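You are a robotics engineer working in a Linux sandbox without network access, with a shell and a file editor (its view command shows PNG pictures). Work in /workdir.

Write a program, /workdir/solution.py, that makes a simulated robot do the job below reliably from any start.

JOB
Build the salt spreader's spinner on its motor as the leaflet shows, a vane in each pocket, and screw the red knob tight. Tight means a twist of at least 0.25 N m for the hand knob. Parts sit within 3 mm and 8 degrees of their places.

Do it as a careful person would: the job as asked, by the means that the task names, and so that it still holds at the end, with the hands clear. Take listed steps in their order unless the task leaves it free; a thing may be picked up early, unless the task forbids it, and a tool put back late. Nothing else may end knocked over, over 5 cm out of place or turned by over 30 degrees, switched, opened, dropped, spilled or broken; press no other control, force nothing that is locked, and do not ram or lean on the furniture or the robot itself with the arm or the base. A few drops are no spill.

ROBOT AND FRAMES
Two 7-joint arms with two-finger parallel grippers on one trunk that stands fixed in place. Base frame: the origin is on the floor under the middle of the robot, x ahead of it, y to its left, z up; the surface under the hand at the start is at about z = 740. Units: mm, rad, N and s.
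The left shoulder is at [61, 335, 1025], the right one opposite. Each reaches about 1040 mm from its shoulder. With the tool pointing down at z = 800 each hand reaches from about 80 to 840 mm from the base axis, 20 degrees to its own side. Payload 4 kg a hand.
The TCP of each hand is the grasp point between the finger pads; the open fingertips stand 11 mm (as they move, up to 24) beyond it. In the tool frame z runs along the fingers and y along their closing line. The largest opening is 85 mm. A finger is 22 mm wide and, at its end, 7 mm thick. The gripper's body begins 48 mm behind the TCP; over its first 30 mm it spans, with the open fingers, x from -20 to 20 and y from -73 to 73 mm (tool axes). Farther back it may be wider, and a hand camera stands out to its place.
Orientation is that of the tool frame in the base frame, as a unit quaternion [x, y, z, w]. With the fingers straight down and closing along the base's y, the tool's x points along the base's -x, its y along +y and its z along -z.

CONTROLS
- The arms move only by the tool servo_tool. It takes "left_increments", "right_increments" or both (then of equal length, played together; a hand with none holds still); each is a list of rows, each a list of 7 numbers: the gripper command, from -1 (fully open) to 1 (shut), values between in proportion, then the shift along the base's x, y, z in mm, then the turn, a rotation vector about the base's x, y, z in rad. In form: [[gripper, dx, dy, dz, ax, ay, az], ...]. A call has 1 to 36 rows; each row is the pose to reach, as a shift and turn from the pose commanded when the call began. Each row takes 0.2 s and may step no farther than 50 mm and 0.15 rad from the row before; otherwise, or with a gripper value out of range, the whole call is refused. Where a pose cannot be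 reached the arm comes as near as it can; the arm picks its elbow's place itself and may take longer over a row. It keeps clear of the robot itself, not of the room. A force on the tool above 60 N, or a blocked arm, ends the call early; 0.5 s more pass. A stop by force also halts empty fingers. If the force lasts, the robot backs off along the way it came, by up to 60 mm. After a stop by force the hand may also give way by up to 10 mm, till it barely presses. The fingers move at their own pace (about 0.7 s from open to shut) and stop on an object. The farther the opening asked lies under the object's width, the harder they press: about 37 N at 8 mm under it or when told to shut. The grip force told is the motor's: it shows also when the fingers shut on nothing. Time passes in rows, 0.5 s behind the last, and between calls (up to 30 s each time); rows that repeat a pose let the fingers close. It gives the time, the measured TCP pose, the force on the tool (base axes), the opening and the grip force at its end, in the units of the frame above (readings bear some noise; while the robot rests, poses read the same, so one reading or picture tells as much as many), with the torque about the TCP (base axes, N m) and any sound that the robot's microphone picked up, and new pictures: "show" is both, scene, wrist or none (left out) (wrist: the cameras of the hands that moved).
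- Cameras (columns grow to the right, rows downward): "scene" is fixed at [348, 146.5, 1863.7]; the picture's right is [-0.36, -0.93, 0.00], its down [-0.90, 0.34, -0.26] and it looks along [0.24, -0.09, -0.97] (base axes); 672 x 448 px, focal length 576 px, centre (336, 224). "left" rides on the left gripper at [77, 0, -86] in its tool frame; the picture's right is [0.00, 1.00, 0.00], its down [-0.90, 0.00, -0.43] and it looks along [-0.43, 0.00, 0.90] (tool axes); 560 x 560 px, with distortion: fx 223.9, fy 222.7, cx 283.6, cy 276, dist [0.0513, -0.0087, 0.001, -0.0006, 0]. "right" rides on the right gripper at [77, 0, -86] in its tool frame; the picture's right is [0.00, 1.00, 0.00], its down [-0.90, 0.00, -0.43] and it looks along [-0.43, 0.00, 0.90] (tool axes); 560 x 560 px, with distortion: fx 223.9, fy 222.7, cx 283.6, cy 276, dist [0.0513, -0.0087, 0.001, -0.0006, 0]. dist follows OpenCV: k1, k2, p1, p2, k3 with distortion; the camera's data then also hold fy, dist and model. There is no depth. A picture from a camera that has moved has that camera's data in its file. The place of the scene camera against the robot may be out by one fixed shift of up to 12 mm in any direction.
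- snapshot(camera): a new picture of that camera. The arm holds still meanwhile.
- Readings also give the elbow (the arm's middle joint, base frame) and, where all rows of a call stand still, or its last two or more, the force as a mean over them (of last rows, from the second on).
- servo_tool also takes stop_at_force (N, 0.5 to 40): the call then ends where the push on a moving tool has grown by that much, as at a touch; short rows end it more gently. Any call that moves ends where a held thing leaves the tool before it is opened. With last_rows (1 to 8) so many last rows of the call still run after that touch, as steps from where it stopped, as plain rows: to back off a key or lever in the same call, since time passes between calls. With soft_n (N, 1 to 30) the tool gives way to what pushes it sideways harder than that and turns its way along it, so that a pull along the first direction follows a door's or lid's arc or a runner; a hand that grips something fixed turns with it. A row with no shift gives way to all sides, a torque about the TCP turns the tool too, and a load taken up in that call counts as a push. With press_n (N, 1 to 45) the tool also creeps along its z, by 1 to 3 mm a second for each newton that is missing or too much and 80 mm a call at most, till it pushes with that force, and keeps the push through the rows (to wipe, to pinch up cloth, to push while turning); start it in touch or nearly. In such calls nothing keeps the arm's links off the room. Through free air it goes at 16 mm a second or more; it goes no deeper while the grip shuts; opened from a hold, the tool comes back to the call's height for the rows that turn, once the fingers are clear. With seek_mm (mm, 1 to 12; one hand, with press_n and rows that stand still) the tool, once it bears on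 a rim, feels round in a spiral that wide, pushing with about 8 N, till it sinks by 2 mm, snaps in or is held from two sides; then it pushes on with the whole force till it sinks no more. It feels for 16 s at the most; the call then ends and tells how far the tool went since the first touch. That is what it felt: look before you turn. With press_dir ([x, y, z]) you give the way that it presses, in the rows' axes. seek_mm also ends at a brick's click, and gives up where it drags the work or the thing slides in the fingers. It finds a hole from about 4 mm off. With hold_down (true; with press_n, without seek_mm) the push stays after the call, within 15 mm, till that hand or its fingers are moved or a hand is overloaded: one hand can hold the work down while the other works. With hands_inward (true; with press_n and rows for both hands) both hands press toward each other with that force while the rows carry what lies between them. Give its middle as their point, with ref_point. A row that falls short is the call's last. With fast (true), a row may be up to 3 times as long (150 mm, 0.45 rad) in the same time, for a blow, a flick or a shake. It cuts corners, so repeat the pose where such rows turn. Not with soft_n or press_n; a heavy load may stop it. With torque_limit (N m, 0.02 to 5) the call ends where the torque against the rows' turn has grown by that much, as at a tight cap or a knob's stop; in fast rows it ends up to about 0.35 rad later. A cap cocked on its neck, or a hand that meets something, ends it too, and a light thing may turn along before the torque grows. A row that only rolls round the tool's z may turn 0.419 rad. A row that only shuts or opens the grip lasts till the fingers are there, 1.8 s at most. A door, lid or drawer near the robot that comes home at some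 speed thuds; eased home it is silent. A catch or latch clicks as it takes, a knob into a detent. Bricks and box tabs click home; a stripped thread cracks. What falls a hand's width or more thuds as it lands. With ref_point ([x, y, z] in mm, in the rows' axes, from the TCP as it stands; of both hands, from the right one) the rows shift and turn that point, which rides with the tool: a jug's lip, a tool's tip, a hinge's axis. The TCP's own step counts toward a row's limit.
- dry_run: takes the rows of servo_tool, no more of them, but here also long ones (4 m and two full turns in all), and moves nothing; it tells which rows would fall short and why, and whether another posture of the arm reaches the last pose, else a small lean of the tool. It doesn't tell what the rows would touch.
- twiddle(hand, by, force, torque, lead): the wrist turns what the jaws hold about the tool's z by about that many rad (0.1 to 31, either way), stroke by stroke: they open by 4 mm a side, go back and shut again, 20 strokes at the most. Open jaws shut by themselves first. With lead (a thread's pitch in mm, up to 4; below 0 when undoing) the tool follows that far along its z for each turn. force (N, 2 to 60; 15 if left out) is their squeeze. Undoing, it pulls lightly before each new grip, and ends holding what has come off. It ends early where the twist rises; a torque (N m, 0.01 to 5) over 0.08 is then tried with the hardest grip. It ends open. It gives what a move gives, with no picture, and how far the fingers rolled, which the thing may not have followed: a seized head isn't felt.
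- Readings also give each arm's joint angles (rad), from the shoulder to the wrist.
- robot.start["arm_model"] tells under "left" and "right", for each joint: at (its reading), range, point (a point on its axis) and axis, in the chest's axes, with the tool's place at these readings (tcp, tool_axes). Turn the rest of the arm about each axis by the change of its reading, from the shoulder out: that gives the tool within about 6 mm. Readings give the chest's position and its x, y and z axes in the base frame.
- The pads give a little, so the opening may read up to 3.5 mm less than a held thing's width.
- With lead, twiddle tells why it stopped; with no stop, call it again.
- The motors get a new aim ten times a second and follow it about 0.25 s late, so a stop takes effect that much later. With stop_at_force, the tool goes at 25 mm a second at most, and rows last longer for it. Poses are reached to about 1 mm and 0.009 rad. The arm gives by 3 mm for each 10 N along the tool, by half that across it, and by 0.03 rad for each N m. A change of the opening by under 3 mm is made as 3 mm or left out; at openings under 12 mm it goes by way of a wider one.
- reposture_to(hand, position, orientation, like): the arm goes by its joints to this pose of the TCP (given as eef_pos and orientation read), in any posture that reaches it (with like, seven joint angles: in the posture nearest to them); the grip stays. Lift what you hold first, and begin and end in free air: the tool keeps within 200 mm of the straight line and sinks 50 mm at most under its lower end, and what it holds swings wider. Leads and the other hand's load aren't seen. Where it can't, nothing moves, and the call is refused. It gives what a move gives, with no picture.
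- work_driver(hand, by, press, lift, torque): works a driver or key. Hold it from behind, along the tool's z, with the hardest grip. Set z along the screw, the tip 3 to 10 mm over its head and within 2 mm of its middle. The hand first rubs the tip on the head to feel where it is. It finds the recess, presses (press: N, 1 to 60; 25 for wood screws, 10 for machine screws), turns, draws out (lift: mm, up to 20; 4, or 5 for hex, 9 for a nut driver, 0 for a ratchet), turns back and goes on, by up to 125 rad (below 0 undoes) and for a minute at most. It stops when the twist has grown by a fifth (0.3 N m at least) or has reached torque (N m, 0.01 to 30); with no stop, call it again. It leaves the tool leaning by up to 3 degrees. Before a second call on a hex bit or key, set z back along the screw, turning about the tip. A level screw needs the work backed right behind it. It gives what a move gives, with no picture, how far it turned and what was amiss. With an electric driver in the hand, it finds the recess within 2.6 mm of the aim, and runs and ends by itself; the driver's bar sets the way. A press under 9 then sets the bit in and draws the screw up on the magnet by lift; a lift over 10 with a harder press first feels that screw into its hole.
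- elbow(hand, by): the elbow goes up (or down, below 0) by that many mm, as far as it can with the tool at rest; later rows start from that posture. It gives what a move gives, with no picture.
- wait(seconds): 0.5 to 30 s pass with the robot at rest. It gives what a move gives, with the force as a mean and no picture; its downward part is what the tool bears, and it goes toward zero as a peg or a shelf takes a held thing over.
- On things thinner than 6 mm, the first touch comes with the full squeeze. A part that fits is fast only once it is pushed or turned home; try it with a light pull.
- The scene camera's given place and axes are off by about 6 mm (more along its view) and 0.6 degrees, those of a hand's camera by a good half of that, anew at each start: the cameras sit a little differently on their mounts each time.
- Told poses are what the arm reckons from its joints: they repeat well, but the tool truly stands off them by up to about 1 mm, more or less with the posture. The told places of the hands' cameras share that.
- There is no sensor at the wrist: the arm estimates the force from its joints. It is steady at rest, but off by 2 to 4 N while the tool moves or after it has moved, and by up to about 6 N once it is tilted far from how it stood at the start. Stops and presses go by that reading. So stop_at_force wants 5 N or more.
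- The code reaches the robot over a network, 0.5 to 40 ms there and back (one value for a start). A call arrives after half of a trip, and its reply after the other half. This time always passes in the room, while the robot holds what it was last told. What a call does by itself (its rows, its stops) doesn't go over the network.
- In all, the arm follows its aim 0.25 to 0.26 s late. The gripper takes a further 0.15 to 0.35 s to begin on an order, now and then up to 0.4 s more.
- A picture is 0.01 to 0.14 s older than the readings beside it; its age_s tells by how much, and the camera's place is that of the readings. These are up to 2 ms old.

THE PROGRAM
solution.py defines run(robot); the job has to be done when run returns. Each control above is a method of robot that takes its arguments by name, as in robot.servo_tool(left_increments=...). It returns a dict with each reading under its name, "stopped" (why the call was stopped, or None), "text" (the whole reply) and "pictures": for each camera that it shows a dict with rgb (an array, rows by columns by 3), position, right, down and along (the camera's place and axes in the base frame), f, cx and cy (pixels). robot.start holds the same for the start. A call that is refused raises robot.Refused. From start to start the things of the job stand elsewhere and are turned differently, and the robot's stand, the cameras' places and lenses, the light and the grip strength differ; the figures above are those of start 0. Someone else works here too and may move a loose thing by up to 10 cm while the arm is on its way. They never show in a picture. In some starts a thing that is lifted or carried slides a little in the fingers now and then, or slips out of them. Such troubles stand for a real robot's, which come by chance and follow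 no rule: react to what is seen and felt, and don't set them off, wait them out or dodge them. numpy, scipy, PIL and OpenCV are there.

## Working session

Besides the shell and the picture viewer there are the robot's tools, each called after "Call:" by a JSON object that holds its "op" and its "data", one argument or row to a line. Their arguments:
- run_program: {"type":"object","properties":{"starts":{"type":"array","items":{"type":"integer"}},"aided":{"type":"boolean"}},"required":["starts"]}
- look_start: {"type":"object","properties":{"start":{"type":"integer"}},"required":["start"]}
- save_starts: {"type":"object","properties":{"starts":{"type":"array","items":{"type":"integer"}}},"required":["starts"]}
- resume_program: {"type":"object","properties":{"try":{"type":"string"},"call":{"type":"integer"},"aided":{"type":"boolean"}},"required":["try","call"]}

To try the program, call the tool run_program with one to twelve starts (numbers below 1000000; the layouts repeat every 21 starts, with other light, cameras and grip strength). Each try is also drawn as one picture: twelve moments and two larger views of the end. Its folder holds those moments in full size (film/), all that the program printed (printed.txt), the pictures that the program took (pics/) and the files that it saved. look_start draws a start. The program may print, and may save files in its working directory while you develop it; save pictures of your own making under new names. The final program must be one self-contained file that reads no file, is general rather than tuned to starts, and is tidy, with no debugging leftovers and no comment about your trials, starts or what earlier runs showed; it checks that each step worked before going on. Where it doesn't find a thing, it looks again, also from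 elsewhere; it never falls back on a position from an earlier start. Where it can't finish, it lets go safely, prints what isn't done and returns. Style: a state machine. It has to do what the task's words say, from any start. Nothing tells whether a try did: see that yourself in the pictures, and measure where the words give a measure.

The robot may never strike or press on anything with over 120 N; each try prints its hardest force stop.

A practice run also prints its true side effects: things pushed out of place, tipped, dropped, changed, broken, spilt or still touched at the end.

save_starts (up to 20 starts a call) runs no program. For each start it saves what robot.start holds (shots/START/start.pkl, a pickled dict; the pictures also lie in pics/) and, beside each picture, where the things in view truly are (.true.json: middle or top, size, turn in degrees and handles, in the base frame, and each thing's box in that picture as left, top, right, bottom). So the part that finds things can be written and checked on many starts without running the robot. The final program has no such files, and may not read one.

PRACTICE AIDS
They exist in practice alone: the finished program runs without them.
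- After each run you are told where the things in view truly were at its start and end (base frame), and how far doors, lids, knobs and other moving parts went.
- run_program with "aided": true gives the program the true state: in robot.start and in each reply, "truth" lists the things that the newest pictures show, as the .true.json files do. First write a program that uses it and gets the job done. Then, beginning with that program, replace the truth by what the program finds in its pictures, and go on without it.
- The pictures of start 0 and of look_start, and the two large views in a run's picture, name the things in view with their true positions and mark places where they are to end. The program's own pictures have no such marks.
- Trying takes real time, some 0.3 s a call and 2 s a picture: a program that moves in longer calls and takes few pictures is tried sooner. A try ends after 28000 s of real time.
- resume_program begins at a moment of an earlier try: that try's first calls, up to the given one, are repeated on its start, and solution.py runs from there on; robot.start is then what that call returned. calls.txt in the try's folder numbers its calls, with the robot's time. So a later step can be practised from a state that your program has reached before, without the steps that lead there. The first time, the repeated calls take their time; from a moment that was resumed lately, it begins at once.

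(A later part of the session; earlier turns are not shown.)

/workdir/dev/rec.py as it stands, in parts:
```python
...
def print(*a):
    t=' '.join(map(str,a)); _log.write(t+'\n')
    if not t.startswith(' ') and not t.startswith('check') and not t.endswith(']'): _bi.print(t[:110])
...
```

Call:
{"op": "resume_program", "data": {
  "try": "010_start26",
  "call": 119,
  "aided": true
}}

```text
start 26: the program ran to its end; ended at 248 s after 17 calls; force stops 0; side effects: sp vane0 is still touched; picture: runs/011_start26/film.png
truly, at the start (base frame, mm): shaft seal middle [477.0, -95.0, 745.0], turned -90.0 degrees; drive hub middle [462.0, -212.0, 750.0], turned -58.0 degrees; spinner disc middle [589.0, 273.0, 752.0], turned -95.0 degrees; spinner vane middle [548.0, -40.0, 754.0], turned 20.0 degrees; spinner vane middle [767.0, -242.0, 754.0], turned 20.0 degrees; spinner vane middle [617.0, -279.0, 754.0], turned 1.0 degrees; spinner vane middle [612.0, -219.0, 754.0], turned 13.0 degrees; clamp cone middle [607.0, -396.0, 757.0], turned -85.0 degrees; salt agitator middle [735.0, -137.0, 749.0], turned -82.0 degrees; thrust washer middle [849.0, -312.0, 744.0], turned -91.0 degrees; hand knob middle [509.0, 36.0, 755.0], turned -119.0 degrees
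truly, at the end (base frame, mm): shaft seal middle [660.0, 0.0, 790.0], turned -180.0 degrees; drive hub middle [660.0, 0.0, 805.0], turned -90.0 degrees; spinner disc middle [660.0, -1.0, 827.0], turned -90.0 degrees; spinner vane middle [715.0, -1.0, 832.0], turned 0.0 degrees; spinner vane middle [767.0, -242.0, 754.0], turned 20.0 degrees; spinner vane middle [617.0, -279.0, 754.0], turned 1.0 degrees; spinner vane middle [612.0, -219.0, 754.0], turned 13.0 degrees; clamp cone middle [607.0, -396.0, 757.0], turned -85.0 degrees; salt agitator middle [735.0, -137.0, 749.0], turned -82.0 degrees; thrust washer middle [849.0, -312.0, 744.0], turned -91.0 degrees; hand knob middle [509.0, 36.0, 755.0], turned -119.0 degrees; leaflet middle [905.0, 267.0, 873.0], turned -90.0 degrees
0 [715.0, -0.2, 857.9] [-0.6, 0.9, 5.2] 0.2 [([718.0, -1.0, 835.0], 0)] 
in [712.6, -0.2, 854.5] [2.4, 0.8, 3.3] 0.196 [([715.0, -1.0, 831.0], 1)] 
in [712.2, -0.4, 854.8] [5.6, 1.6, 3.0] 0.2 [([715.0, -1.0, 832.0], 1)] 
in [712.1, -0.5, 854.9] [7.1, 0.4, 4.6] 0.204 [([715.0, -1.0, 832.0], 0)] 
in [711.9, -0.6, 855.0] [8.4, 0.0, 5.1] 0.208 [([715.0, -1.0, 832.0], 0)] 
in [711.7, -0.8, 855.1] [12.7, 0.8, 4.9] 0.212 [([715.0, -1.0, 832.0], 1)] 
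in [711.4, -1.0, 855.4] [14.9, 0.6, 6.4] 0.218 [([715.0, -1.0, 832.0], 1)] 
in [711.1, -1.1, 855.6] [17.8, 2.1, 6.8] 0.224 [([715.0, -1.0, 832.0], 1)] 
out [711.4, -1.2, 855.4] [14.7, 2.5, 7.8] 0.22 [([715.0, -1.0, 832.0], 1)] 
out [711.6, -1.1, 855.2] [10.0, 0.9, 8.8] 0.212 [([715.0, -2.0, 832.0], 1)] 
out [711.8, -1.1, 855.1] [7.9, 0.0, 7.6] 0.21 [([715.0, -1.0, 832.0], 0)] 
out [711.9, -1.1, 854.9] [5.9, 0.5, 7.1] 0.204 [([715.0, -1.0, 832.0], 0)] 
out [712.2, -1.0, 854.6] [1.5, 0.7, 8.6] 0.196 [([715.0, -1.0, 831.0], 0)] 
out [712.6, -0.9, 854.4] [-1.6, 0.7, 9.0] 0.192 [([715.0, -1.0, 831.0], 1)] 
out [713.0, -0.7, 854.3] [-2.0, 1.5, 6.6] 0.188 [([716.0, -1.0, 831.0], 1)] 
out [714.4, -0.1, 854.2] [-3.7, 0.8, 6.7] 0.186 [([717.0, -1.0, 831.0], 1)] 
out [714.6, 0.1, 854.1] [-8.1, 0.0, 7.7] 0.182 [([717.0, 0.0, 831.0], 1)] 
both [711.9, -0.4, 854.9] [1.6, 2.1, 2.9] 0.204 [([715.0, -1.0, 832.0], 0)] stopped in row 11 (r
```

```bash
cd /workdir; grep -A5 "^SCREW" runs/010_start22/printed.txt | cut -c1-200; grep -E "^(left_eef_pos|fingers rolled|strokes|stopped|left_wrist|sound)" runs/010_start22/printed.txt | tr '\n' ' ' | sed 's/left_eef/\n&/g'; grep twiddle runs/010_start22/calls.txt
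cat > solution.py <<'E'
import numpy as np
from scipy.spatial.transform import Rotation
def run(robot):
    def show(tag,r):
        t=[(x['centre'],x['yaw']) for x in r.get('truth') or [] if 'knob' in x['name'] or 'agit' in x['name']]
        R=Rotation.from_quat(r['left_orientation']).as_matrix()
        print(tag,round(np.degrees(np.arctan2(R[1,0],R[0,0])),1),r['left_wrist_torque'][2],r['left_finger_gap'],t,(r['stopped'] or '')[:30],r.get('sound') or '')
    show('0',robot.start)
    show('shut',robot.servo_tool(left_increments=[[1,0,0,0,0,0,0]]*3,show='wrist'))
    for i in range(10):
        r=robot.servo_tool(left_increments=[[1,0,0,0,0,0,-0.02]]*3,show='wrist'); show('turn',r)
        if abs(r['left_wrist_torque'][2])>0.9: break
E
```

```text
SCREW [knob]
    look 63 true [661.0, -1.0, 928.0] yaw -136.0 tilt 0 | mine [661.35  -0.82 927.67] -15.4 tilt 0.2
    l t=447 n=3 [660.7  -0.9 936.6] h=-2.36 l=-0.00 err=[0.29 0.17 0.19] F=[ 1.3 -1.5 -0.4] gap=41.6  
    l t=450 n=15 [660.   -0.6 924.4] h=-2.36 l=-0.00 err=[-0.41  0.47  7.99] F=[ 2.4 -0.4  0.9] gap=41.6 {'stop_at_force': 6} stopped in row 11 (left hand): the force on the tool changed by as much as
time: 512.0
left_eef_pos: [660.5, -0.2, 921.7]

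left_eef_pos: [660.5, -0.2, 921.7] left_wrist_torque: [0.06, 0.4, -0.07] fingers rolled: 13.439 strokes: 5 
left_eef_pos: [661.2, -0.5, 921.1] left_wrist_torque: [0.14, 0.18, -0.12] fingers rolled: 12.566 strokes: 5 
left_eef_pos: [660.9, 0.4, 919.1] left_wrist_torque: [0.35, 0.29, -0.11] fingers rolled: 11.886 strokes: 6 stopped: the twist at the wrist rose to the torque asked for 236 512.0 s twiddle
237 575.5 s twiddle
238 647.6 s twiddle
```

```bash
cd /workdir; ls; cat mk.sh; wc -l src/*.py dev/*; cat solution.py | head -60
```

```text
dev
mk.sh
pics
runs
shots
solution.py
src
start0
#!/bin/bash
cd /workdir; if [ "$1" = final ]; then cat src/[a-y]_*.py > solution.py; else cat src/[a-y]_*.py dev/rec.py "$@" > solution.py; fi; python -c "import ast;ast.parse(open('/workdir/solution.py').read())"
   287 src/a_geometry.py
   310 src/b_vision.py
   157 src/c_finding.py
   152 src/d_hand.py
   264 src/e_planning.py
   419 src/f_job.py
    69 dev/base.py
    27 dev/cam.py
    75 dev/fitdims.py
     9 dev/kin.py
    25 dev/lib.py
    20 dev/m1.py
    12 dev/m2.py
    36 dev/m3.py
    96 dev/meas.py
    13 dev/mont.py
    50 dev/padfit.py
    86 dev/rec.py
    16 dev/resume.sh
    16 dev/t1.py
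    14 dev/t10.py
     6 dev/t11.py
     9 dev/t12.py
    14 dev/t13.py
    28 dev/t14.py
     5 dev/t15.py
     4 dev/t2.py
    15 dev/t3.py
    31 dev/t4.py
     8 dev/t5.py
    21 dev/t6.py
    18 dev/t7.py
     7 dev/t8.py
    13 dev/t9.py
    26 dev/tfind.py
    28 dev/tplan.py
    68 dev/x1.py
  2454 total
import numpy as np
from scipy.spatial.transform import Rotation
def run(robot):
    def show(tag,r):
        t=[(x['centre'],x['yaw']) for x in r.get('truth') or [] if 'knob' in x['name'] or 'agit' in x['name']]
        R=Rotation.from_quat(r['left_orientation']).as_matrix()
        print(tag,round(np.degrees(np.arctan2(R[1,0],R[0,0])),1),r['left_wrist_torque'][2],r['left_finger_gap'],t,(r['stopped'] or '')[:30],r.get('sound') or '')
    show('0',robot.start)
    show('shut',robot.servo_tool(left_increments=[[1,0,0,0,0,0,0]]*3,show='wrist'))
    for i in range(10):
        r=robot.servo_tool(left_increments=[[1,0,0,0,0,0,-0.02]]*3,show='wrist'); show('turn',r)
        if abs(r['left_wrist_torque'][2])>0.9: break
```

```bash
cd /workdir; cat src/a_geometry.py src/b_vision.py
```

```text
"""Builds the salt spreader's spinner on its motor and screws the hand knob tight.

Order of the leaflet: shaft seal, drive hub, disc, four vanes, clamp cone, agitator,
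thrust washer, hand knob. Things are found by fitting their outlines to the hand cameras'
pictures. Units are mm, rad and N.
"""
import enum
import itertools

import cv2
import numpy as np
from scipy.spatial.transform import Rotation

PI = np.pi
UP = np.array([0.0, 0.0, 1.0])
TABLE_Z = 740.0


# ---------------------------------------------------------------- geometry

def rot(vector):
    return Rotation.from_rotvec(vector).as_matrix()


def rot_z(angle):
    return rot(UP * angle)


def rot_vector(matrix):
    return Rotation.from_matrix(matrix).as_rotvec()


def wrap(angle, period=2 * PI):
    return (angle + period / 2) % period - period / 2


def unit(v):
    return v / np.maximum(np.linalg.norm(v, axis=-1, keepdims=True), 1e-9)


def flat_distance(a, b):
    return float(np.hypot(a[0] - b[0], a[1] - b[1]))


class Pose:
    """A rigid placement: axes R (as columns) and origin t."""

    def __init__(self, t=(0, 0, 0), R=None):
        self.t = np.array(t, float)
        self.R = np.eye(3) if R is None else np.array(R, float)

    def __matmul__(self, other):
        return Pose(self.t + self.R @ other.t, self.R @ other.R)

    def inverse(self):
        return Pose(-self.R.T @ self.t, self.R.T)

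    def out(self, points):
        return np.asarray(points) @ self.R.T + self.t

    def into(self, points):
        return (np.asarray(points) - self.t) @ self.R

    def shifted(self, by):
        return Pose(self.t + by, self.R)

    @property
    def yaw(self):
        return float(np.arctan2(self.R[1, 0], self.R[0, 0]))

    @property
    def tilt(self):
        return float(np.arccos(np.clip(self.R[2, 2], -1, 1)))


def upright(x, y, z, yaw=0.0):
    return Pose((x, y, z), rot_z(yaw))


def tool_axes(heading, lean):
    """Fingers down, the camera's side toward heading, the fingers leaning that way by lean."""
    return rot_z(heading) @ rot([0, -lean, 0]) @ np.diag([1.0, -1.0, -1.0])


# ---------------------------------------------------------------- shapes

def drum(radius, z0, z1, top_radius=None):
    """Signed distance of an upright cylinder or truncated cone."""
    slope = 0.0 if top_radius is None else (top_radius - radius) / (z1 - z0)

    def distance(p):
        side = (np.hypot(p[..., 0], p[..., 1]) - radius - slope * (p[..., 2] - z0)) / np.hypot(1, slope)
        return combine(side, np.abs(p[..., 2] - (z0 + z1) / 2) - (z1 - z0) / 2)
    return distance


def block(half_x, half_y, z0, z1, x=0.0):
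    """Signed distance of a box."""
    def distance(p):
        side = combine(np.abs(p[..., 0] - x) - half_x, np.abs(p[..., 1]) - half_y)
        return combine(side, np.abs(p[..., 2] - (z0 + z1) / 2) - (z1 - z0) / 2)
    return distance


def combine(a, b):
    return np.minimum(np.maximum(a, b), 0) + np.hypot(np.maximum(a, 0), np.maximum(b, 0))


def ring(radius, z, lobes=0.0):
    """Edge samples (point and tangent) of a level circle, with six lobes if asked."""
    count = int(np.clip(2 * PI * radius / 2.2, 10, 120))
    angle = (np.arange(count) + 0.5) * 2 * PI / count

    def at(a):
        r = radius + lobes * np.cos(6 * a)
        return np.c_[r * np.cos(a), r * np.sin(a), np.full(count, z)]
    return np.c_[at(angle), unit(at(angle + 1e-3) - at(angle))]


def line(a, b, spacing=2.2):
    a, b = np.array(a, float), np.array(b, float)
    count = max(int(np.linalg.norm(b - a) / spacing) - 1, 1)
    share = (np.arange(count) + 1) / (count + 1)
    return np.c_[a + share[:, None] * (b - a), np.tile(unit(b - a), (count, 1))]


def frame(half_x, half_y, z, x=0.0, spacing=2.2):
    corners = [(x + sx * half_x, sy * half_y, z) for sx, sy in ((1, 1), (-1, 1), (-1, -1), (1, -1))]
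    return np.vstack([line(corners[i - 1], corners[i], spacing) for i in range(4)])


def posts(half_x, half_y, z0, z1, spacing=2.2):
    return np.vstack([line((sx * half_x, sy * half_y, z0), (sx * half_x, sy * half_y, z1), spacing)
                      for sx in (-1, 1) for sy in (-1, 1)])


def four_times(edges):
    return np.vstack([np.c_[edges[:, :3] @ R.T, edges[:, 3:] @ R.T]
                      for R in (rot_z(i * PI / 2) for i in range(4))])


class Shape:
    """A thing's solid form and the edges by which it is seen. Its origin is the middle of its foot."""

    def __init__(self, solids, edges, radius, height, holes=(), flanks=(), period=None):
        self.solids, self.holes, self.flanks = solids, holes, flanks
        self.edges = np.vstack(edges)
        self.radius, self.height = radius, height
        self.period = period        # the turn after which it looks the same; None if round
        across = np.linspace(-radius, radius, 19)
        grid = np.array(list(itertools.product(across, across, np.linspace(0.15, 0.8, 3) * height)))
        self.core = grid[self.inside(grid, 1.0)]

    def distance(self, points):
        return np.min([solid(points) for solid in self.solids], axis=0)

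    def inside(self, points, depth=0.15):
        within = self.distance(points) < -depth
        for hole in self.holes:
            within &= hole(points) > depth
        return within

    def hit(self, points, directions):
        """Whether rays that leave these points pass through the thing."""
        far = np.hypot(2 * self.radius, self.height)
        steps = 0.6 + far * np.linspace(0, 1, 36) ** 2
        return self.inside(points[:, None] + directions[:, None] * steps[None, :, None]).any(axis=1)

    def seen_from(self, eye):
        """The edge samples that show from there, and which of them lie on the outline."""
        edges = [self.edges]
        bearing = np.arctan2(eye[1], eye[0])
        for r0, z0, r1, z1 in self.flanks:
            share = (r0 + (r1 - r0) * (eye[2] - z0) / (z1 - z0)) / max(np.hypot(eye[0], eye[1]), 1e-6)
            if abs(share) < 1:
                for a in (bearing + np.arccos(share), bearing - np.arccos(share)):
                    c, s = np.cos(a), np.sin(a)
                    edges.append(line((r0 * c, r0 * s, z0), (r1 * c, r1 * s, z1), 3.0))
        edges = np.vstack(edges)
        toward = unit(eye - edges[:, :3])
        shown = ~self.hit(edges[:, :3], toward)
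        return edges[shown], ~self.hit(edges[shown, :3], -toward[shown])


def on_card(across, up):
    """A point of the leaflet's face, which leans back by 30 degrees."""
    return np.array([0.5 * up, across, 0.866 * up])


def card_stand(points):
    """Signed distance of the leaflet with the room behind it."""
    x, y, z = np.moveaxis(points, -1, 0)
    return combine(np.maximum.reduce([0.5 * z - 0.866 * x, x - 193, z - 265]), np.abs(y) - 210)


def card_edges():
    """The leaflet's border, the lines between its drawings and the round drawing of the spinner from above."""
    rules = [((-210, up), (210, up)) for up in (0, 96, 185)] + [((y, 0), (y, 200)) for y in (-210, 210)]
    rules += [((-51, 8), (-51, 96)), ((101, 8), (101, 185)), ((0, 96), (0, 185)), ((-101, 96), (-101, 185))]
    circle = [ROUND_DRAWING + 31 * on_card(np.cos(a), np.sin(a)) for a in np.linspace(0, 2 * PI, 41)]
    return [line(on_card(*a), on_card(*b), 9.0) for a, b in rules] + list(map(line, circle, circle[1:]))


ROUND_DRAWING = on_card(-126.5, 43)
SHAFT_TOP, STUD_TOP = 143.0, 158.0
DISC_FACE, POCKET_DEPTH, POCKET_MIDDLE = 9.0, 6.0, 55.9

SHAPES = {
    "seal": Shape([drum(21, 0, 10)], [ring(21, 10), ring(21, 0), ring(10.7, 10), ring(10.7, 0)],
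                  21, 10, holes=[drum(10.7, -1, 11)]),
    "washer": Shape([drum(17, 0, 8)], [ring(17, 8), ring(10.5, 8)], 17, 8, holes=[drum(10.5, -1, 9)]),
    "hub": Shape([drum(26, 0, 20)], [ring(26, 20), frame(7.25, 7.25, 20, spacing=1.6)],
                 26, 20, holes=[block(7.25, 7.25, -1, 21)], period=PI / 2),
    "agitator": Shape([drum(16, 0, 18), block(29.5, 2.0, 7, 11), block(2.0, 29.5, 7, 11)],
                      [ring(16, 18), frame(7.25, 7.25, 18, spacing=1.6), ring(16, 0), frame(7.25, 7.25, 0, spacing=1.6),
                       *(four_times(line((16, y, 9), (29.5, y, 9))) for y in (-2.5, 2.5))],
                      29.5, 18, holes=[block(7.25, 7.25, -1, 19)], period=PI / 2),
    "cone": Shape([drum(29, 0, 15.5), drum(29, 15.5, 34, 16)],
                  [ring(29, 0), ring(29, 15.5), ring(16, 34), ring(10.3, 34)],
                  29, 34, holes=[drum(10.3, -1, 35)], flanks=[(29, 0, 29, 15.5), (29, 15.5, 16, 34)]),
    "vane": Shape([block(34.5, 6.8, 0, 4), block(23.7, 5.7, 0, 28)],
                  [frame(34.5, 6.8, 0), frame(34.5, 6.8, 4), frame(23.7, 5.7, 28), posts(23.7, 5.7, 4, 28)],
                  35, 28, period=PI),
    "knob": Shape([drum(14.4, 0, 19), drum(18.8, 18, 28), drum(18.8, 28, 31, 16.1)],
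                  [ring(14.4, 0), ring(19.8, 18, 0.95), ring(19.8, 28, 0.95), ring(17.1, 31, 0.95)],
                  21, 31, flanks=[(14.4, 0, 14.4, 18)], period=PI / 3),
    "disc": Shape([drum(99.5, 0, DISC_FACE), drum(17.8, 0, 24)],
                  [ring(99.5, DISC_FACE), ring(99.5, 0), ring(17.8, 24), frame(7.35, 7.35, 24),
                   four_times(frame(35, 7.5, DISC_FACE, POCKET_MIDDLE, 3.5))],
                  99.5, 24, holes=[block(7.35, 7.35, -1, 25)], period=PI / 2),
    "motor": Shape([block(49.5, 59.6, 0, 4), drum(40.8, 0, 35.5), drum(40.8, 35.5, 42, 20), drum(20, 0, 45),
                    block(7, 7, 0, 138), drum(4, 0, STUD_TOP), block(45, 20, 6, 50, x=75)],
                   [frame(49.5, 59.6, 4, spacing=4), ring(40.8, 4), ring(40.8, 35.5),
                    posts(7, 7, 45, 137, 4), frame(7, 7, 138, spacing=1.6)],
                   120, STUD_TOP, flanks=[(40.8, 4, 40.8, 35.5)], period=2 * PI),
    "leaflet": Shape([card_stand], card_edges(), 285, 265, period=2 * PI),
}


# ---------------------------------------------------------------- the hand's form

PAD_HALF, PAD_LENGTH, PAD_THICK = 11.0, 37.5, 7.0


def fingertip(gap):
    """How far the fingertips stand beyond the TCP; they swing on links as they close."""
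    return 11.0 + 55.5 * (np.sqrt(1 - ((gap / 2 - 5.5) / 57) ** 2) - 0.76)


def pad_edges(gap):
    """The edges of both open finger pads as the hand's own camera sees them, in the tool frame."""
    tip, near, far = fingertip(gap) - 3.25, 10.0, -9.1
    edges = []
    for side in (-1, 1):
        inner, outer = side * (gap / 2 - 0.7), side * (gap / 2 + 7.5)
        edges += [line((near, inner + side, tip), (near, outer, tip), 1.0),
                  line((near, inner, tip), (far, inner, tip)),
                  line((far, inner, tip), (far, inner, tip - 30)),
                  line((near, outer, tip), (near, outer, tip - 33)),
                  line((near, inner + 1.5 * side, tip - 34.6), (near, outer, tip - 34.6), 1.4)]
    return np.vstack(edges)


def in_hand_body(points, gap, margin=0.0):
    """Whether points in the tool frame lie in the fingers, their links or the gripper's body."""
    x, y = np.abs(points[..., 0]) - margin, np.abs(points[..., 1]) - gap / 2
    back = fingertip(gap) - points[..., 2] + margin
    pads = (x < PAD_HALF) & (y > -margin) & (y < PAD_THICK + margin) & (back > 0)
    stems = (x < 8) & (y > 0) & (y < 14 + margin) & (back > 5)
    links = (x < 20) & (back > 37) & (y > -margin - 0.8 * (back - 37) * gap / 85) & (y < 60)
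    body = (x < 38) & (points[..., 2] < -78 + margin) | (x < 20) & (points[..., 2] < -48 + margin)
    return pads | stems | links | body & (y < 75)


def hand_balls(gap):
    """Balls (x, y, z, radius) in the tool frame that together cover the hand and the wrist."""
    tip, half = fingertip(gap), gap / 2
    finger = [(x, half + y, tip - back, 0) for x in (-11, -4, 4, 11) for y in (0, PAD_THICK) for back in (0, 7, 15, 24, 34)]
    finger += [(0, half + 7, tip - back, 7) for back in (14, 22, 30)]
    for x in (-11, 11):
        finger += [(x, half + y, tip - back, 8) for y, back in ((9, 44), (17, 47), (24, 52))]
        finger += [(x, half + 24 + share * (36 - half), tip - 52 - share * (tip + 28), 8) for share in (0.33, 0.67, 1)]
        finger += [(x, half + 7 + share * (6 - half), tip - 44 - share * (tip + 33), 8) for share in (0.33, 0.67)]
    body = [(0, y, -76, 20) for y in (-20, 0, 20)] + [(0, 0, z, 40) for z in (-110, -140)]
    body += [(0, 0, z, 48) for z in (-180, -225, -270, -310)]
    cameras = [(82, y, -98, 19) for y in (-8, 8)] + [(55, 0, -118, 14)] + [(55, y, -165, 24) for y in (-28, 0, 28)]
    return np.array(finger + [(x, -y, z, r) for x, y, z, r in finger] + body + cameras, float)


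# ---------------------------------------------------------------- pictures

CAMERA = Pose((76.75, 0, -86.13), np.array([[0, 1, 0], [-0.9028, 0, -0.43], [-0.43, 0, 0.9028]]).T)


class View:
    """One picture of a hand's camera, with the tool's pose and the fingers' gap beside it."""

    def __init__(self, picture, tcp, gap, mount):
        self.rgb = picture["rgb"]
        self.image = cv2.GaussianBlur(self.rgb.astype(np.float32), (0, 0), 0.7)
        axes = np.array([picture["right"], picture["down"], picture["along"]]).T
        self.tool = Pose(tcp, Rotation.from_matrix(axes @ CAMERA.R.T).as_matrix())
        self.told = self.tool @ CAMERA
        self.focal = np.array([picture["f"], picture.get("fy", picture["f"])])
        self.centre = np.array([picture["cx"], picture["cy"]])
        self.lens = np.array(picture.get("dist", np.zeros(5)), float)
        self.gap = gap
        self.camera = self.told
        self.set_mount(mount)
        self._tensor = None
        pixels = self.image[::4, ::4].reshape(-1, 3)
        plain = (pixels.max(axis=1) < 1.45 * pixels.min(axis=1)) & (pixels.min(axis=1) > 65)
        self.white = np.median(pixels[plain], axis=0) if plain.sum() > 100 else np.full(3, 150.0)

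    def set_mount(self, mount):
        """Corrects the told camera by a shift and a turn in its own axes."""
        self.camera = self.told @ Pose(mount[:3], rot(mount[3:]))

    def project(self, points):
        q = self.camera.into(points)
        depth = np.maximum(q[..., 2], 1.0)
        x, y = np.clip(q[..., 0] / depth, -1.6, 1.6), np.clip(q[..., 1] / depth, -1.6, 1.6)
        k1, k2, p1, p2, k3 = self.lens
        r = x * x + y * y
        gain = 1 + r * (k1 + r * (k2 + r * k3))
        return self.centre + self.focal * np.stack([x * gain + 2 * p1 * x * y + p2 * (r + 2 * x * x),
                                                    y * gain + 2 * p2 * x * y + p1 * (r + 2 * y * y)], -1)

    def on_level(self, pixels, z):
        """Where the rays through these pixels come down to that height."""
        matrix = np.array([[self.focal[0], 0, self.centre[0]], [0, self.focal[1], self.centre[1]], [0, 0, 1]])
        flat = cv2.undistortPoints(np.asarray(pixels, float).reshape(-1, 1, 2), matrix, self.lens)[:, 0]
        rays = np.c_[flat, np.ones(len(flat))] @ self.camera.R.T
        return self.camera.t + rays * ((z - self.camera.t[2]) / np.minimum(rays[:, 2], -1e-3))[:, None]

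    def jacobian(self, points):
        """Pixels per mm of each point's shift, as (point, base axis, picture axis)."""
        here = self.project(points)
        return np.stack([self.project(points + 0.01 * axis) - here for axis in np.eye(3)], 1) / 0.01

    def colours(self, pixels):
        grid = np.asarray(pixels, np.float32).reshape(-1, pixels.shape[-2], 2)
        values = cv2.remap(self.image, grid[..., 0], grid[..., 1], cv2.INTER_CUBIC, borderMode=cv2.BORDER_REPLICATE)
        return values.reshape(*pixels.shape[:-1], 3)

    def framed(self, points, border=6):
        pixels = self.project(points)
        return ((pixels > border) & (pixels < np.array(self.rgb.shape[1::-1]) - border)).all(axis=-1)

    def behind_hand(self, points):
        share = np.linspace(0, 0.85, 70)[None, :, None]
        eye, ends = self.tool.into(self.camera.t), self.tool.into(points)
        ends = eye + unit(ends - eye) * np.minimum(np.linalg.norm(ends - eye, axis=1), 150)[:, None]
        return in_hand_body(ends[:, None] * (1 - share) + eye * share, self.gap, 1.5).any(axis=1)

    def edge_strength(self, pixels, normals):
        """How much more the colour changes across than along the given edge directions."""
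        if self._tensor is None:
            gx = cv2.Sobel(self.image, cv2.CV_32F, 1, 0) / 8
            gy = cv2.Sobel(self.image, cv2.CV_32F, 0, 1) / 8
            self._tensor = cv2.GaussianBlur(np.dstack([(gx * gx).sum(2), (gx * gy).sum(2), (gy * gy).sum(2)]),
                                            (0, 0), 0.6)
        grid = pixels.astype(np.float32).reshape(-1, pixels.shape[-2], 2)
        s = cv2.remap(self._tensor, grid[..., 0], grid[..., 1], cv2.INTER_LINEAR).reshape(*pixels.shape[:-1], 3)
        a, b = normals[..., 0], normals[..., 1]
        across = np.maximum(s[..., 0] * a * a + 2 * s[..., 1] * a * b + s[..., 2] * b * b, 0)
        along = np.maximum(s[..., 0] + s[..., 2] - across, 0)
        return np.maximum(np.sqrt(across) - 1.5 * np.sqrt(along), 0)

    def nearest_edges(self, pixels, normals, reach):
        """For each pixel, the offset along its normal to the likeliest edge, and that edge's contrast."""
        offsets = np.arange(-reach - 1, reach + 1.01, 0.25)
        tangents = normals[:, ::-1] * [1, -1]
        across = pixels[:, None] + normals[:, None] * offsets[None, :, None]
        profile = np.mean([self.colours(across + k * tangents[:, None]) for k in (-1, 0, 1)], axis=0)
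        slope = np.linalg.norm(profile[:, 4:] - profile[:, :-4], axis=2)
        offsets = offsets[3:-3]
        before, peak, after = slope[:, :-2], slope[:, 1:-1], slope[:, 2:]
        merit = np.where((peak >= after) & (peak > before), peak * np.exp(-0.85 * (offsets / reach) ** 2), 0)
        row, best = np.arange(len(pixels)), merit.argmax(axis=1)
        a, b, c = before[row, best], peak[row, best], after[row, best]
        found = merit[row, best] > 0
        fine = 0.125 * (a - c) / np.minimum(a - 2 * b + c, -1e-6)
        return np.where(found, offsets[best] + fine, reach), np.where(found, b, 0)


class Thing:
    """A shape at a pose."""

    def __init__(self, kind, pose):
        self.kind, self.pose, self.shape = kind, pose, SHAPES[kind]
        self.score = 0.0            # the share of its edges that its last picture showed
        self.seen_from = np.inf     # how far away the camera was then
        self.doubted = False        # whether a later picture missed it

    @property
    def middle(self):
        return self.pose.out([0, 0, self.shape.height / 2])


class Outline:
    """Edge samples of a thing (in its own frame) that a view can show."""

    def __init__(self, view, edges):
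        self.view, self.edges = view, edges

    @classmethod
    def of(cls, view, thing, others=()):
        edges, outer = thing.shape.seen_from(thing.pose.into(view.camera.t))
        points = thing.pose.out(edges[:, :3])
        keep = view.framed(points) & ~view.behind_hand(points)
        toward = unit(view.camera.t - points)
        for other in others:
            if other is not thing:
                keep &= ~hides(other, points, toward)
        # An inner edge that runs close beside another one can't be told from it.
        pixels, normals = cls(view, edges).drawn(thing.pose)
        apart = pixels[None] - pixels[:, None]
        across = np.abs(np.einsum("ijk,ik->ij", apart, normals))
        close = (np.linalg.norm(apart, axis=2) < 2.0 + 1.1 * view.focal[0] / np.linalg.norm(view.camera.t - thing.pose.t))
        beside = close & (across > 0.35) & (np.abs(normals @ normals.T) > 0.9)
        beside &= np.linalg.norm(edges[None, :, :3] - edges[:, None, :3], axis=2) > 2.6
        keep &= outer | ~beside.any(axis=1)
        keep &= np.abs((toward * (edges[:, 3:] @ thing.pose.R.T)).sum(axis=1)) < 0.97
        return cls(view, edges[keep])

    def drawn(self, pose):
        points = pose.out(self.edges[:, :3])
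        pixels = self.view.project(points)
        tangents = unit(self.view.project(points + 0.05 * self.edges[:, 3:] @ pose.R.T) - pixels)
        return pixels, tangents[:, ::-1] * [1, -1]

    def measure(self, pose, reach):
        """Offsets to the picture's edges, their weights, and how a shift and turn of the thing changes them."""
        pixels, normals = self.drawn(pose)
        points = pose.out(self.edges[:, :3])
        offsets, contrast = self.view.nearest_edges(pixels, normals, reach)
        weights = np.clip((contrast - 2.5) / 12, 0, 1)
        slope = np.einsum("ijk,ik->ij", self.view.jacobian(points), normals)
        return offsets, weights, slope, points

    def support(self, pose):
        """The share of the samples at which the picture has an edge."""
        if len(self.edges) < 8:
            return 0.0
        pixels, normals = self.drawn(pose)
        offsets, contrast = self.view.nearest_edges(pixels, normals, 2.0)
        aligned = self.view.edge_strength(pixels + normals * offsets[:, None], normals) > 0.8
        return float(np.mean((np.abs(offsets) < 1.0) & (contrast > 3.0) & aligned))


def hides(thing, points, toward):
    """Whether the thing stands on the rays that leave the points."""
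    middle = thing.middle
    bound = np.hypot(thing.shape.radius, thing.shape.height / 2)
    along = ((middle - points) * toward).sum(axis=1)
    near = (np.linalg.norm(points + along[:, None] * toward - middle, axis=1) < bound) & (along > -bound)
    hidden = np.zeros(len(points), bool)
    if near.any():
        steps = np.maximum(along[near, None] + np.arange(-bound, bound, 2.0)[None], 2.0)
        samples = points[near, None] + toward[near, None] * steps[..., None]
        hidden[near] = thing.shape.inside(thing.pose.into(samples), 0.1).any(axis=1)
    return hidden


EDGE_NOISE = 0.5        # pixels
ON_TABLE = np.array([30, 30, 1.0, 1e-4, 1e-4, 1.0])


def robust(offsets, weights, reach):
    return weights / (1 + (offsets / max(reach / 3, 0.45)) ** 2) / EDGE_NOISE ** 2


def refine(views, thing, spread, others=(), reaches=(3, 2, 2, 1.5, 1.5), axes=np.eye(3)):
    """Moves the thing onto the pictures' edges. spread is how far it may shift and turn in the given axes."""
    total = np.zeros(6)
    outlines = []
    for index, reach in enumerate(reaches):
        if index % 3 == 0:
            outlines = [Outline.of(view, thing, others) for view in views]
            outlines = [outline for outline in outlines if len(outline.edges) >= 12]
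        if not outlines:
            thing.score = 0.0
            return thing
        measured = zip(*(outline.measure(thing.pose, reach) for outline in outlines))
        offsets, weights, slope, points = map(np.concatenate, measured)
        middle = thing.middle
        J = np.c_[slope @ axes, np.cross(points - middle, slope) @ axes]
        if thing.shape.period is None:
            J[:, 3:] -= np.outer(J[:, 3:] @ axes.T @ thing.pose.R[:, 2], axes.T @ thing.pose.R[:, 2])
        step = np.zeros(6)
        for _ in range(3):
            w = robust(offsets - J @ step, weights, reach)
            step = np.linalg.solve(J.T @ (J * w[:, None]) + np.diag(spread ** -2.0),
                                   J.T @ (w * offsets) - total / spread ** 2)
        total += step
        turn = rot(axes @ step[3:])
        thing.pose = Pose(middle + axes @ step[:3] + turn @ (thing.pose.t - middle), turn @ thing.pose.R)
    thing.score = np.mean([outline.support(thing.pose) for outline in outlines])
    return thing


def sweep(outline, pose, span, stride=1.0):
    """The best merit, and the pose that has it, when the outline slides on its level by up to span mm."""
    view = outline.view
    pixels, normals = outline.drawn(pose)
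    rates = view.jacobian(pose.out(outline.edges[:, :3]))[:, :2]
    step = max(stride / np.median(np.linalg.norm(rates, axis=2).max(axis=1)), span / 16)
    grid = np.arange(-np.ceil(span / step), np.ceil(span / step) + 1) * step
    shifts = np.array(list(itertools.product(grid, grid)))
    strength = view.edge_strength(pixels[None] + np.einsum("sa,nap->snp", shifts, rates), normals[None])
    merit = (strength / (strength + 4.0)).mean(axis=1)
    return merit.max(), pose.shifted([*shifts[merit.argmax()], 0])


def place_roughly(view, thing, span, yaws=(0.0,), others=()):
    """Slides the thing by up to span mm, and turns it by one of the yaws, to where its edges fit best."""
    fits = [(0.0, thing.pose)]
    for yaw in yaws:
        trial = Thing(thing.kind, Pose(thing.pose.t, rot_z(yaw) @ thing.pose.R))
        outline = Outline.of(view, trial, others)
        if len(outline.edges) >= 12:
            fits.append(sweep(outline, trial.pose, span))
    thing.pose = max(fits, key=lambda fit: fit[0])[1]
    return thing


MOUNT_SPREAD = np.array([4, 4, 7, 0.007, 0.007, 0.007])
ARM_SPREAD = np.array([0.35, 0.35, 0.35, 0.0008, 0.0008, 0.0008])


def calibrate(mount, views, sightings=(), reaches=(3, 2, 2, 1.5, 1.5)):
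    """Fits the camera's mount to its own finger pads and to things seen from several sides.

    sightings are (view, thing) pairs; the things' poses are refined as well.
    """
    things = list({id(thing): thing for _, thing in sightings}.values())
    first_thing = 6 + 6 * len(views)
    spread = np.concatenate([MOUNT_SPREAD] + [ARM_SPREAD] * len(views) + [ON_TABLE] * len(things))
    x = np.concatenate([mount, np.zeros(len(spread) - 6)])
    starts = [thing.pose for thing in things]

    def posed(thing, view):
        i, j = things.index(thing), 6 + 6 * views.index(view)
        d = x[first_thing + 6 * i:][:6]
        pose = Pose(starts[i].t + d[:3], rot(d[3:]) @ starts[i].R)
        arm_error = rot(x[j + 3:j + 6])
        return pose, Pose(view.tool.t + x[j:j + 3] + arm_error @ (pose.t - view.tool.t), arm_error @ pose.R)

    for reach in reaches:
        rows, offsets, weights = [], [], []
        for view, thing in [(view, None) for view in views] + list(sightings):
            view.set_mount(x[:6])
            if thing is None:
                pose, outline = view.tool, Outline(view, pad_edges(view.gap))
            else:
                thing.pose, pose = posed(thing, view)
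                outline = Outline.of(view, thing, things)
            if len(outline.edges) < 12:
                continue
            offset, weight, slope, points = outline.measure(pose, reach)
            J = np.zeros((len(offset), len(x)))
            J[:, :3] = -slope @ view.told.R
            J[:, 3:6] = -np.cross(points - view.camera.t, slope) @ view.told.R
            if thing is None:
                weight = weight / len(views)
            else:
                i, j = first_thing + 6 * things.index(thing), 6 + 6 * views.index(view)
                J[:, j:j + 6] = np.c_[slope, np.cross(points - view.tool.t, slope)]
                J[:, i:i + 6] = np.c_[slope, np.cross(points - pose.t, slope)]
                weight = weight * min(1.0, 60 / len(offset))
            rows.append(J), offsets.append(offset), weights.append(weight)
        J, offsets, weights = np.vstack(rows), np.concatenate(offsets), np.concatenate(weights)
        step = np.zeros(len(x))
        for _ in range(3):
            w = robust(offsets - J @ step, weights, reach)
            step = np.linalg.solve(J.T @ (J * w[:, None]) + np.diag(spread ** -2.0),
                                   J.T @ (w * offsets) - x / spread ** 2)
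        x += step
    for view in views:
        view.set_mount(x[:6])
    for view, thing in sightings:
        thing.pose = posed(thing, view)[0]
    return x[:6]


def mount_from_pads(view):
    """A first estimate of the camera's mount, from where the finger pads show."""
    outline = Outline(view, pad_edges(view.gap))
    view.set_mount(np.zeros(6))
    pixels, normals = outline.drawn(view.tool)
    rates = np.einsum("nap,ab->nbp", view.jacobian(view.tool.out(outline.edges[:, :3])), -view.told.R)
    shifts = np.array(list(itertools.product(np.arange(-9, 9.1, 0.75), np.arange(-9, 9.1, 0.75),
                                             np.arange(-15, 15.1, 1.5))))
    strength = view.edge_strength(pixels[None] + np.einsum("sa,nap->snp", shifts, rates), normals[None])
    best = shifts[(strength / (strength + 10.0)).mean(axis=1).argmax()]
    return calibrate(np.r_[best, 0, 0, 0], [view])
```

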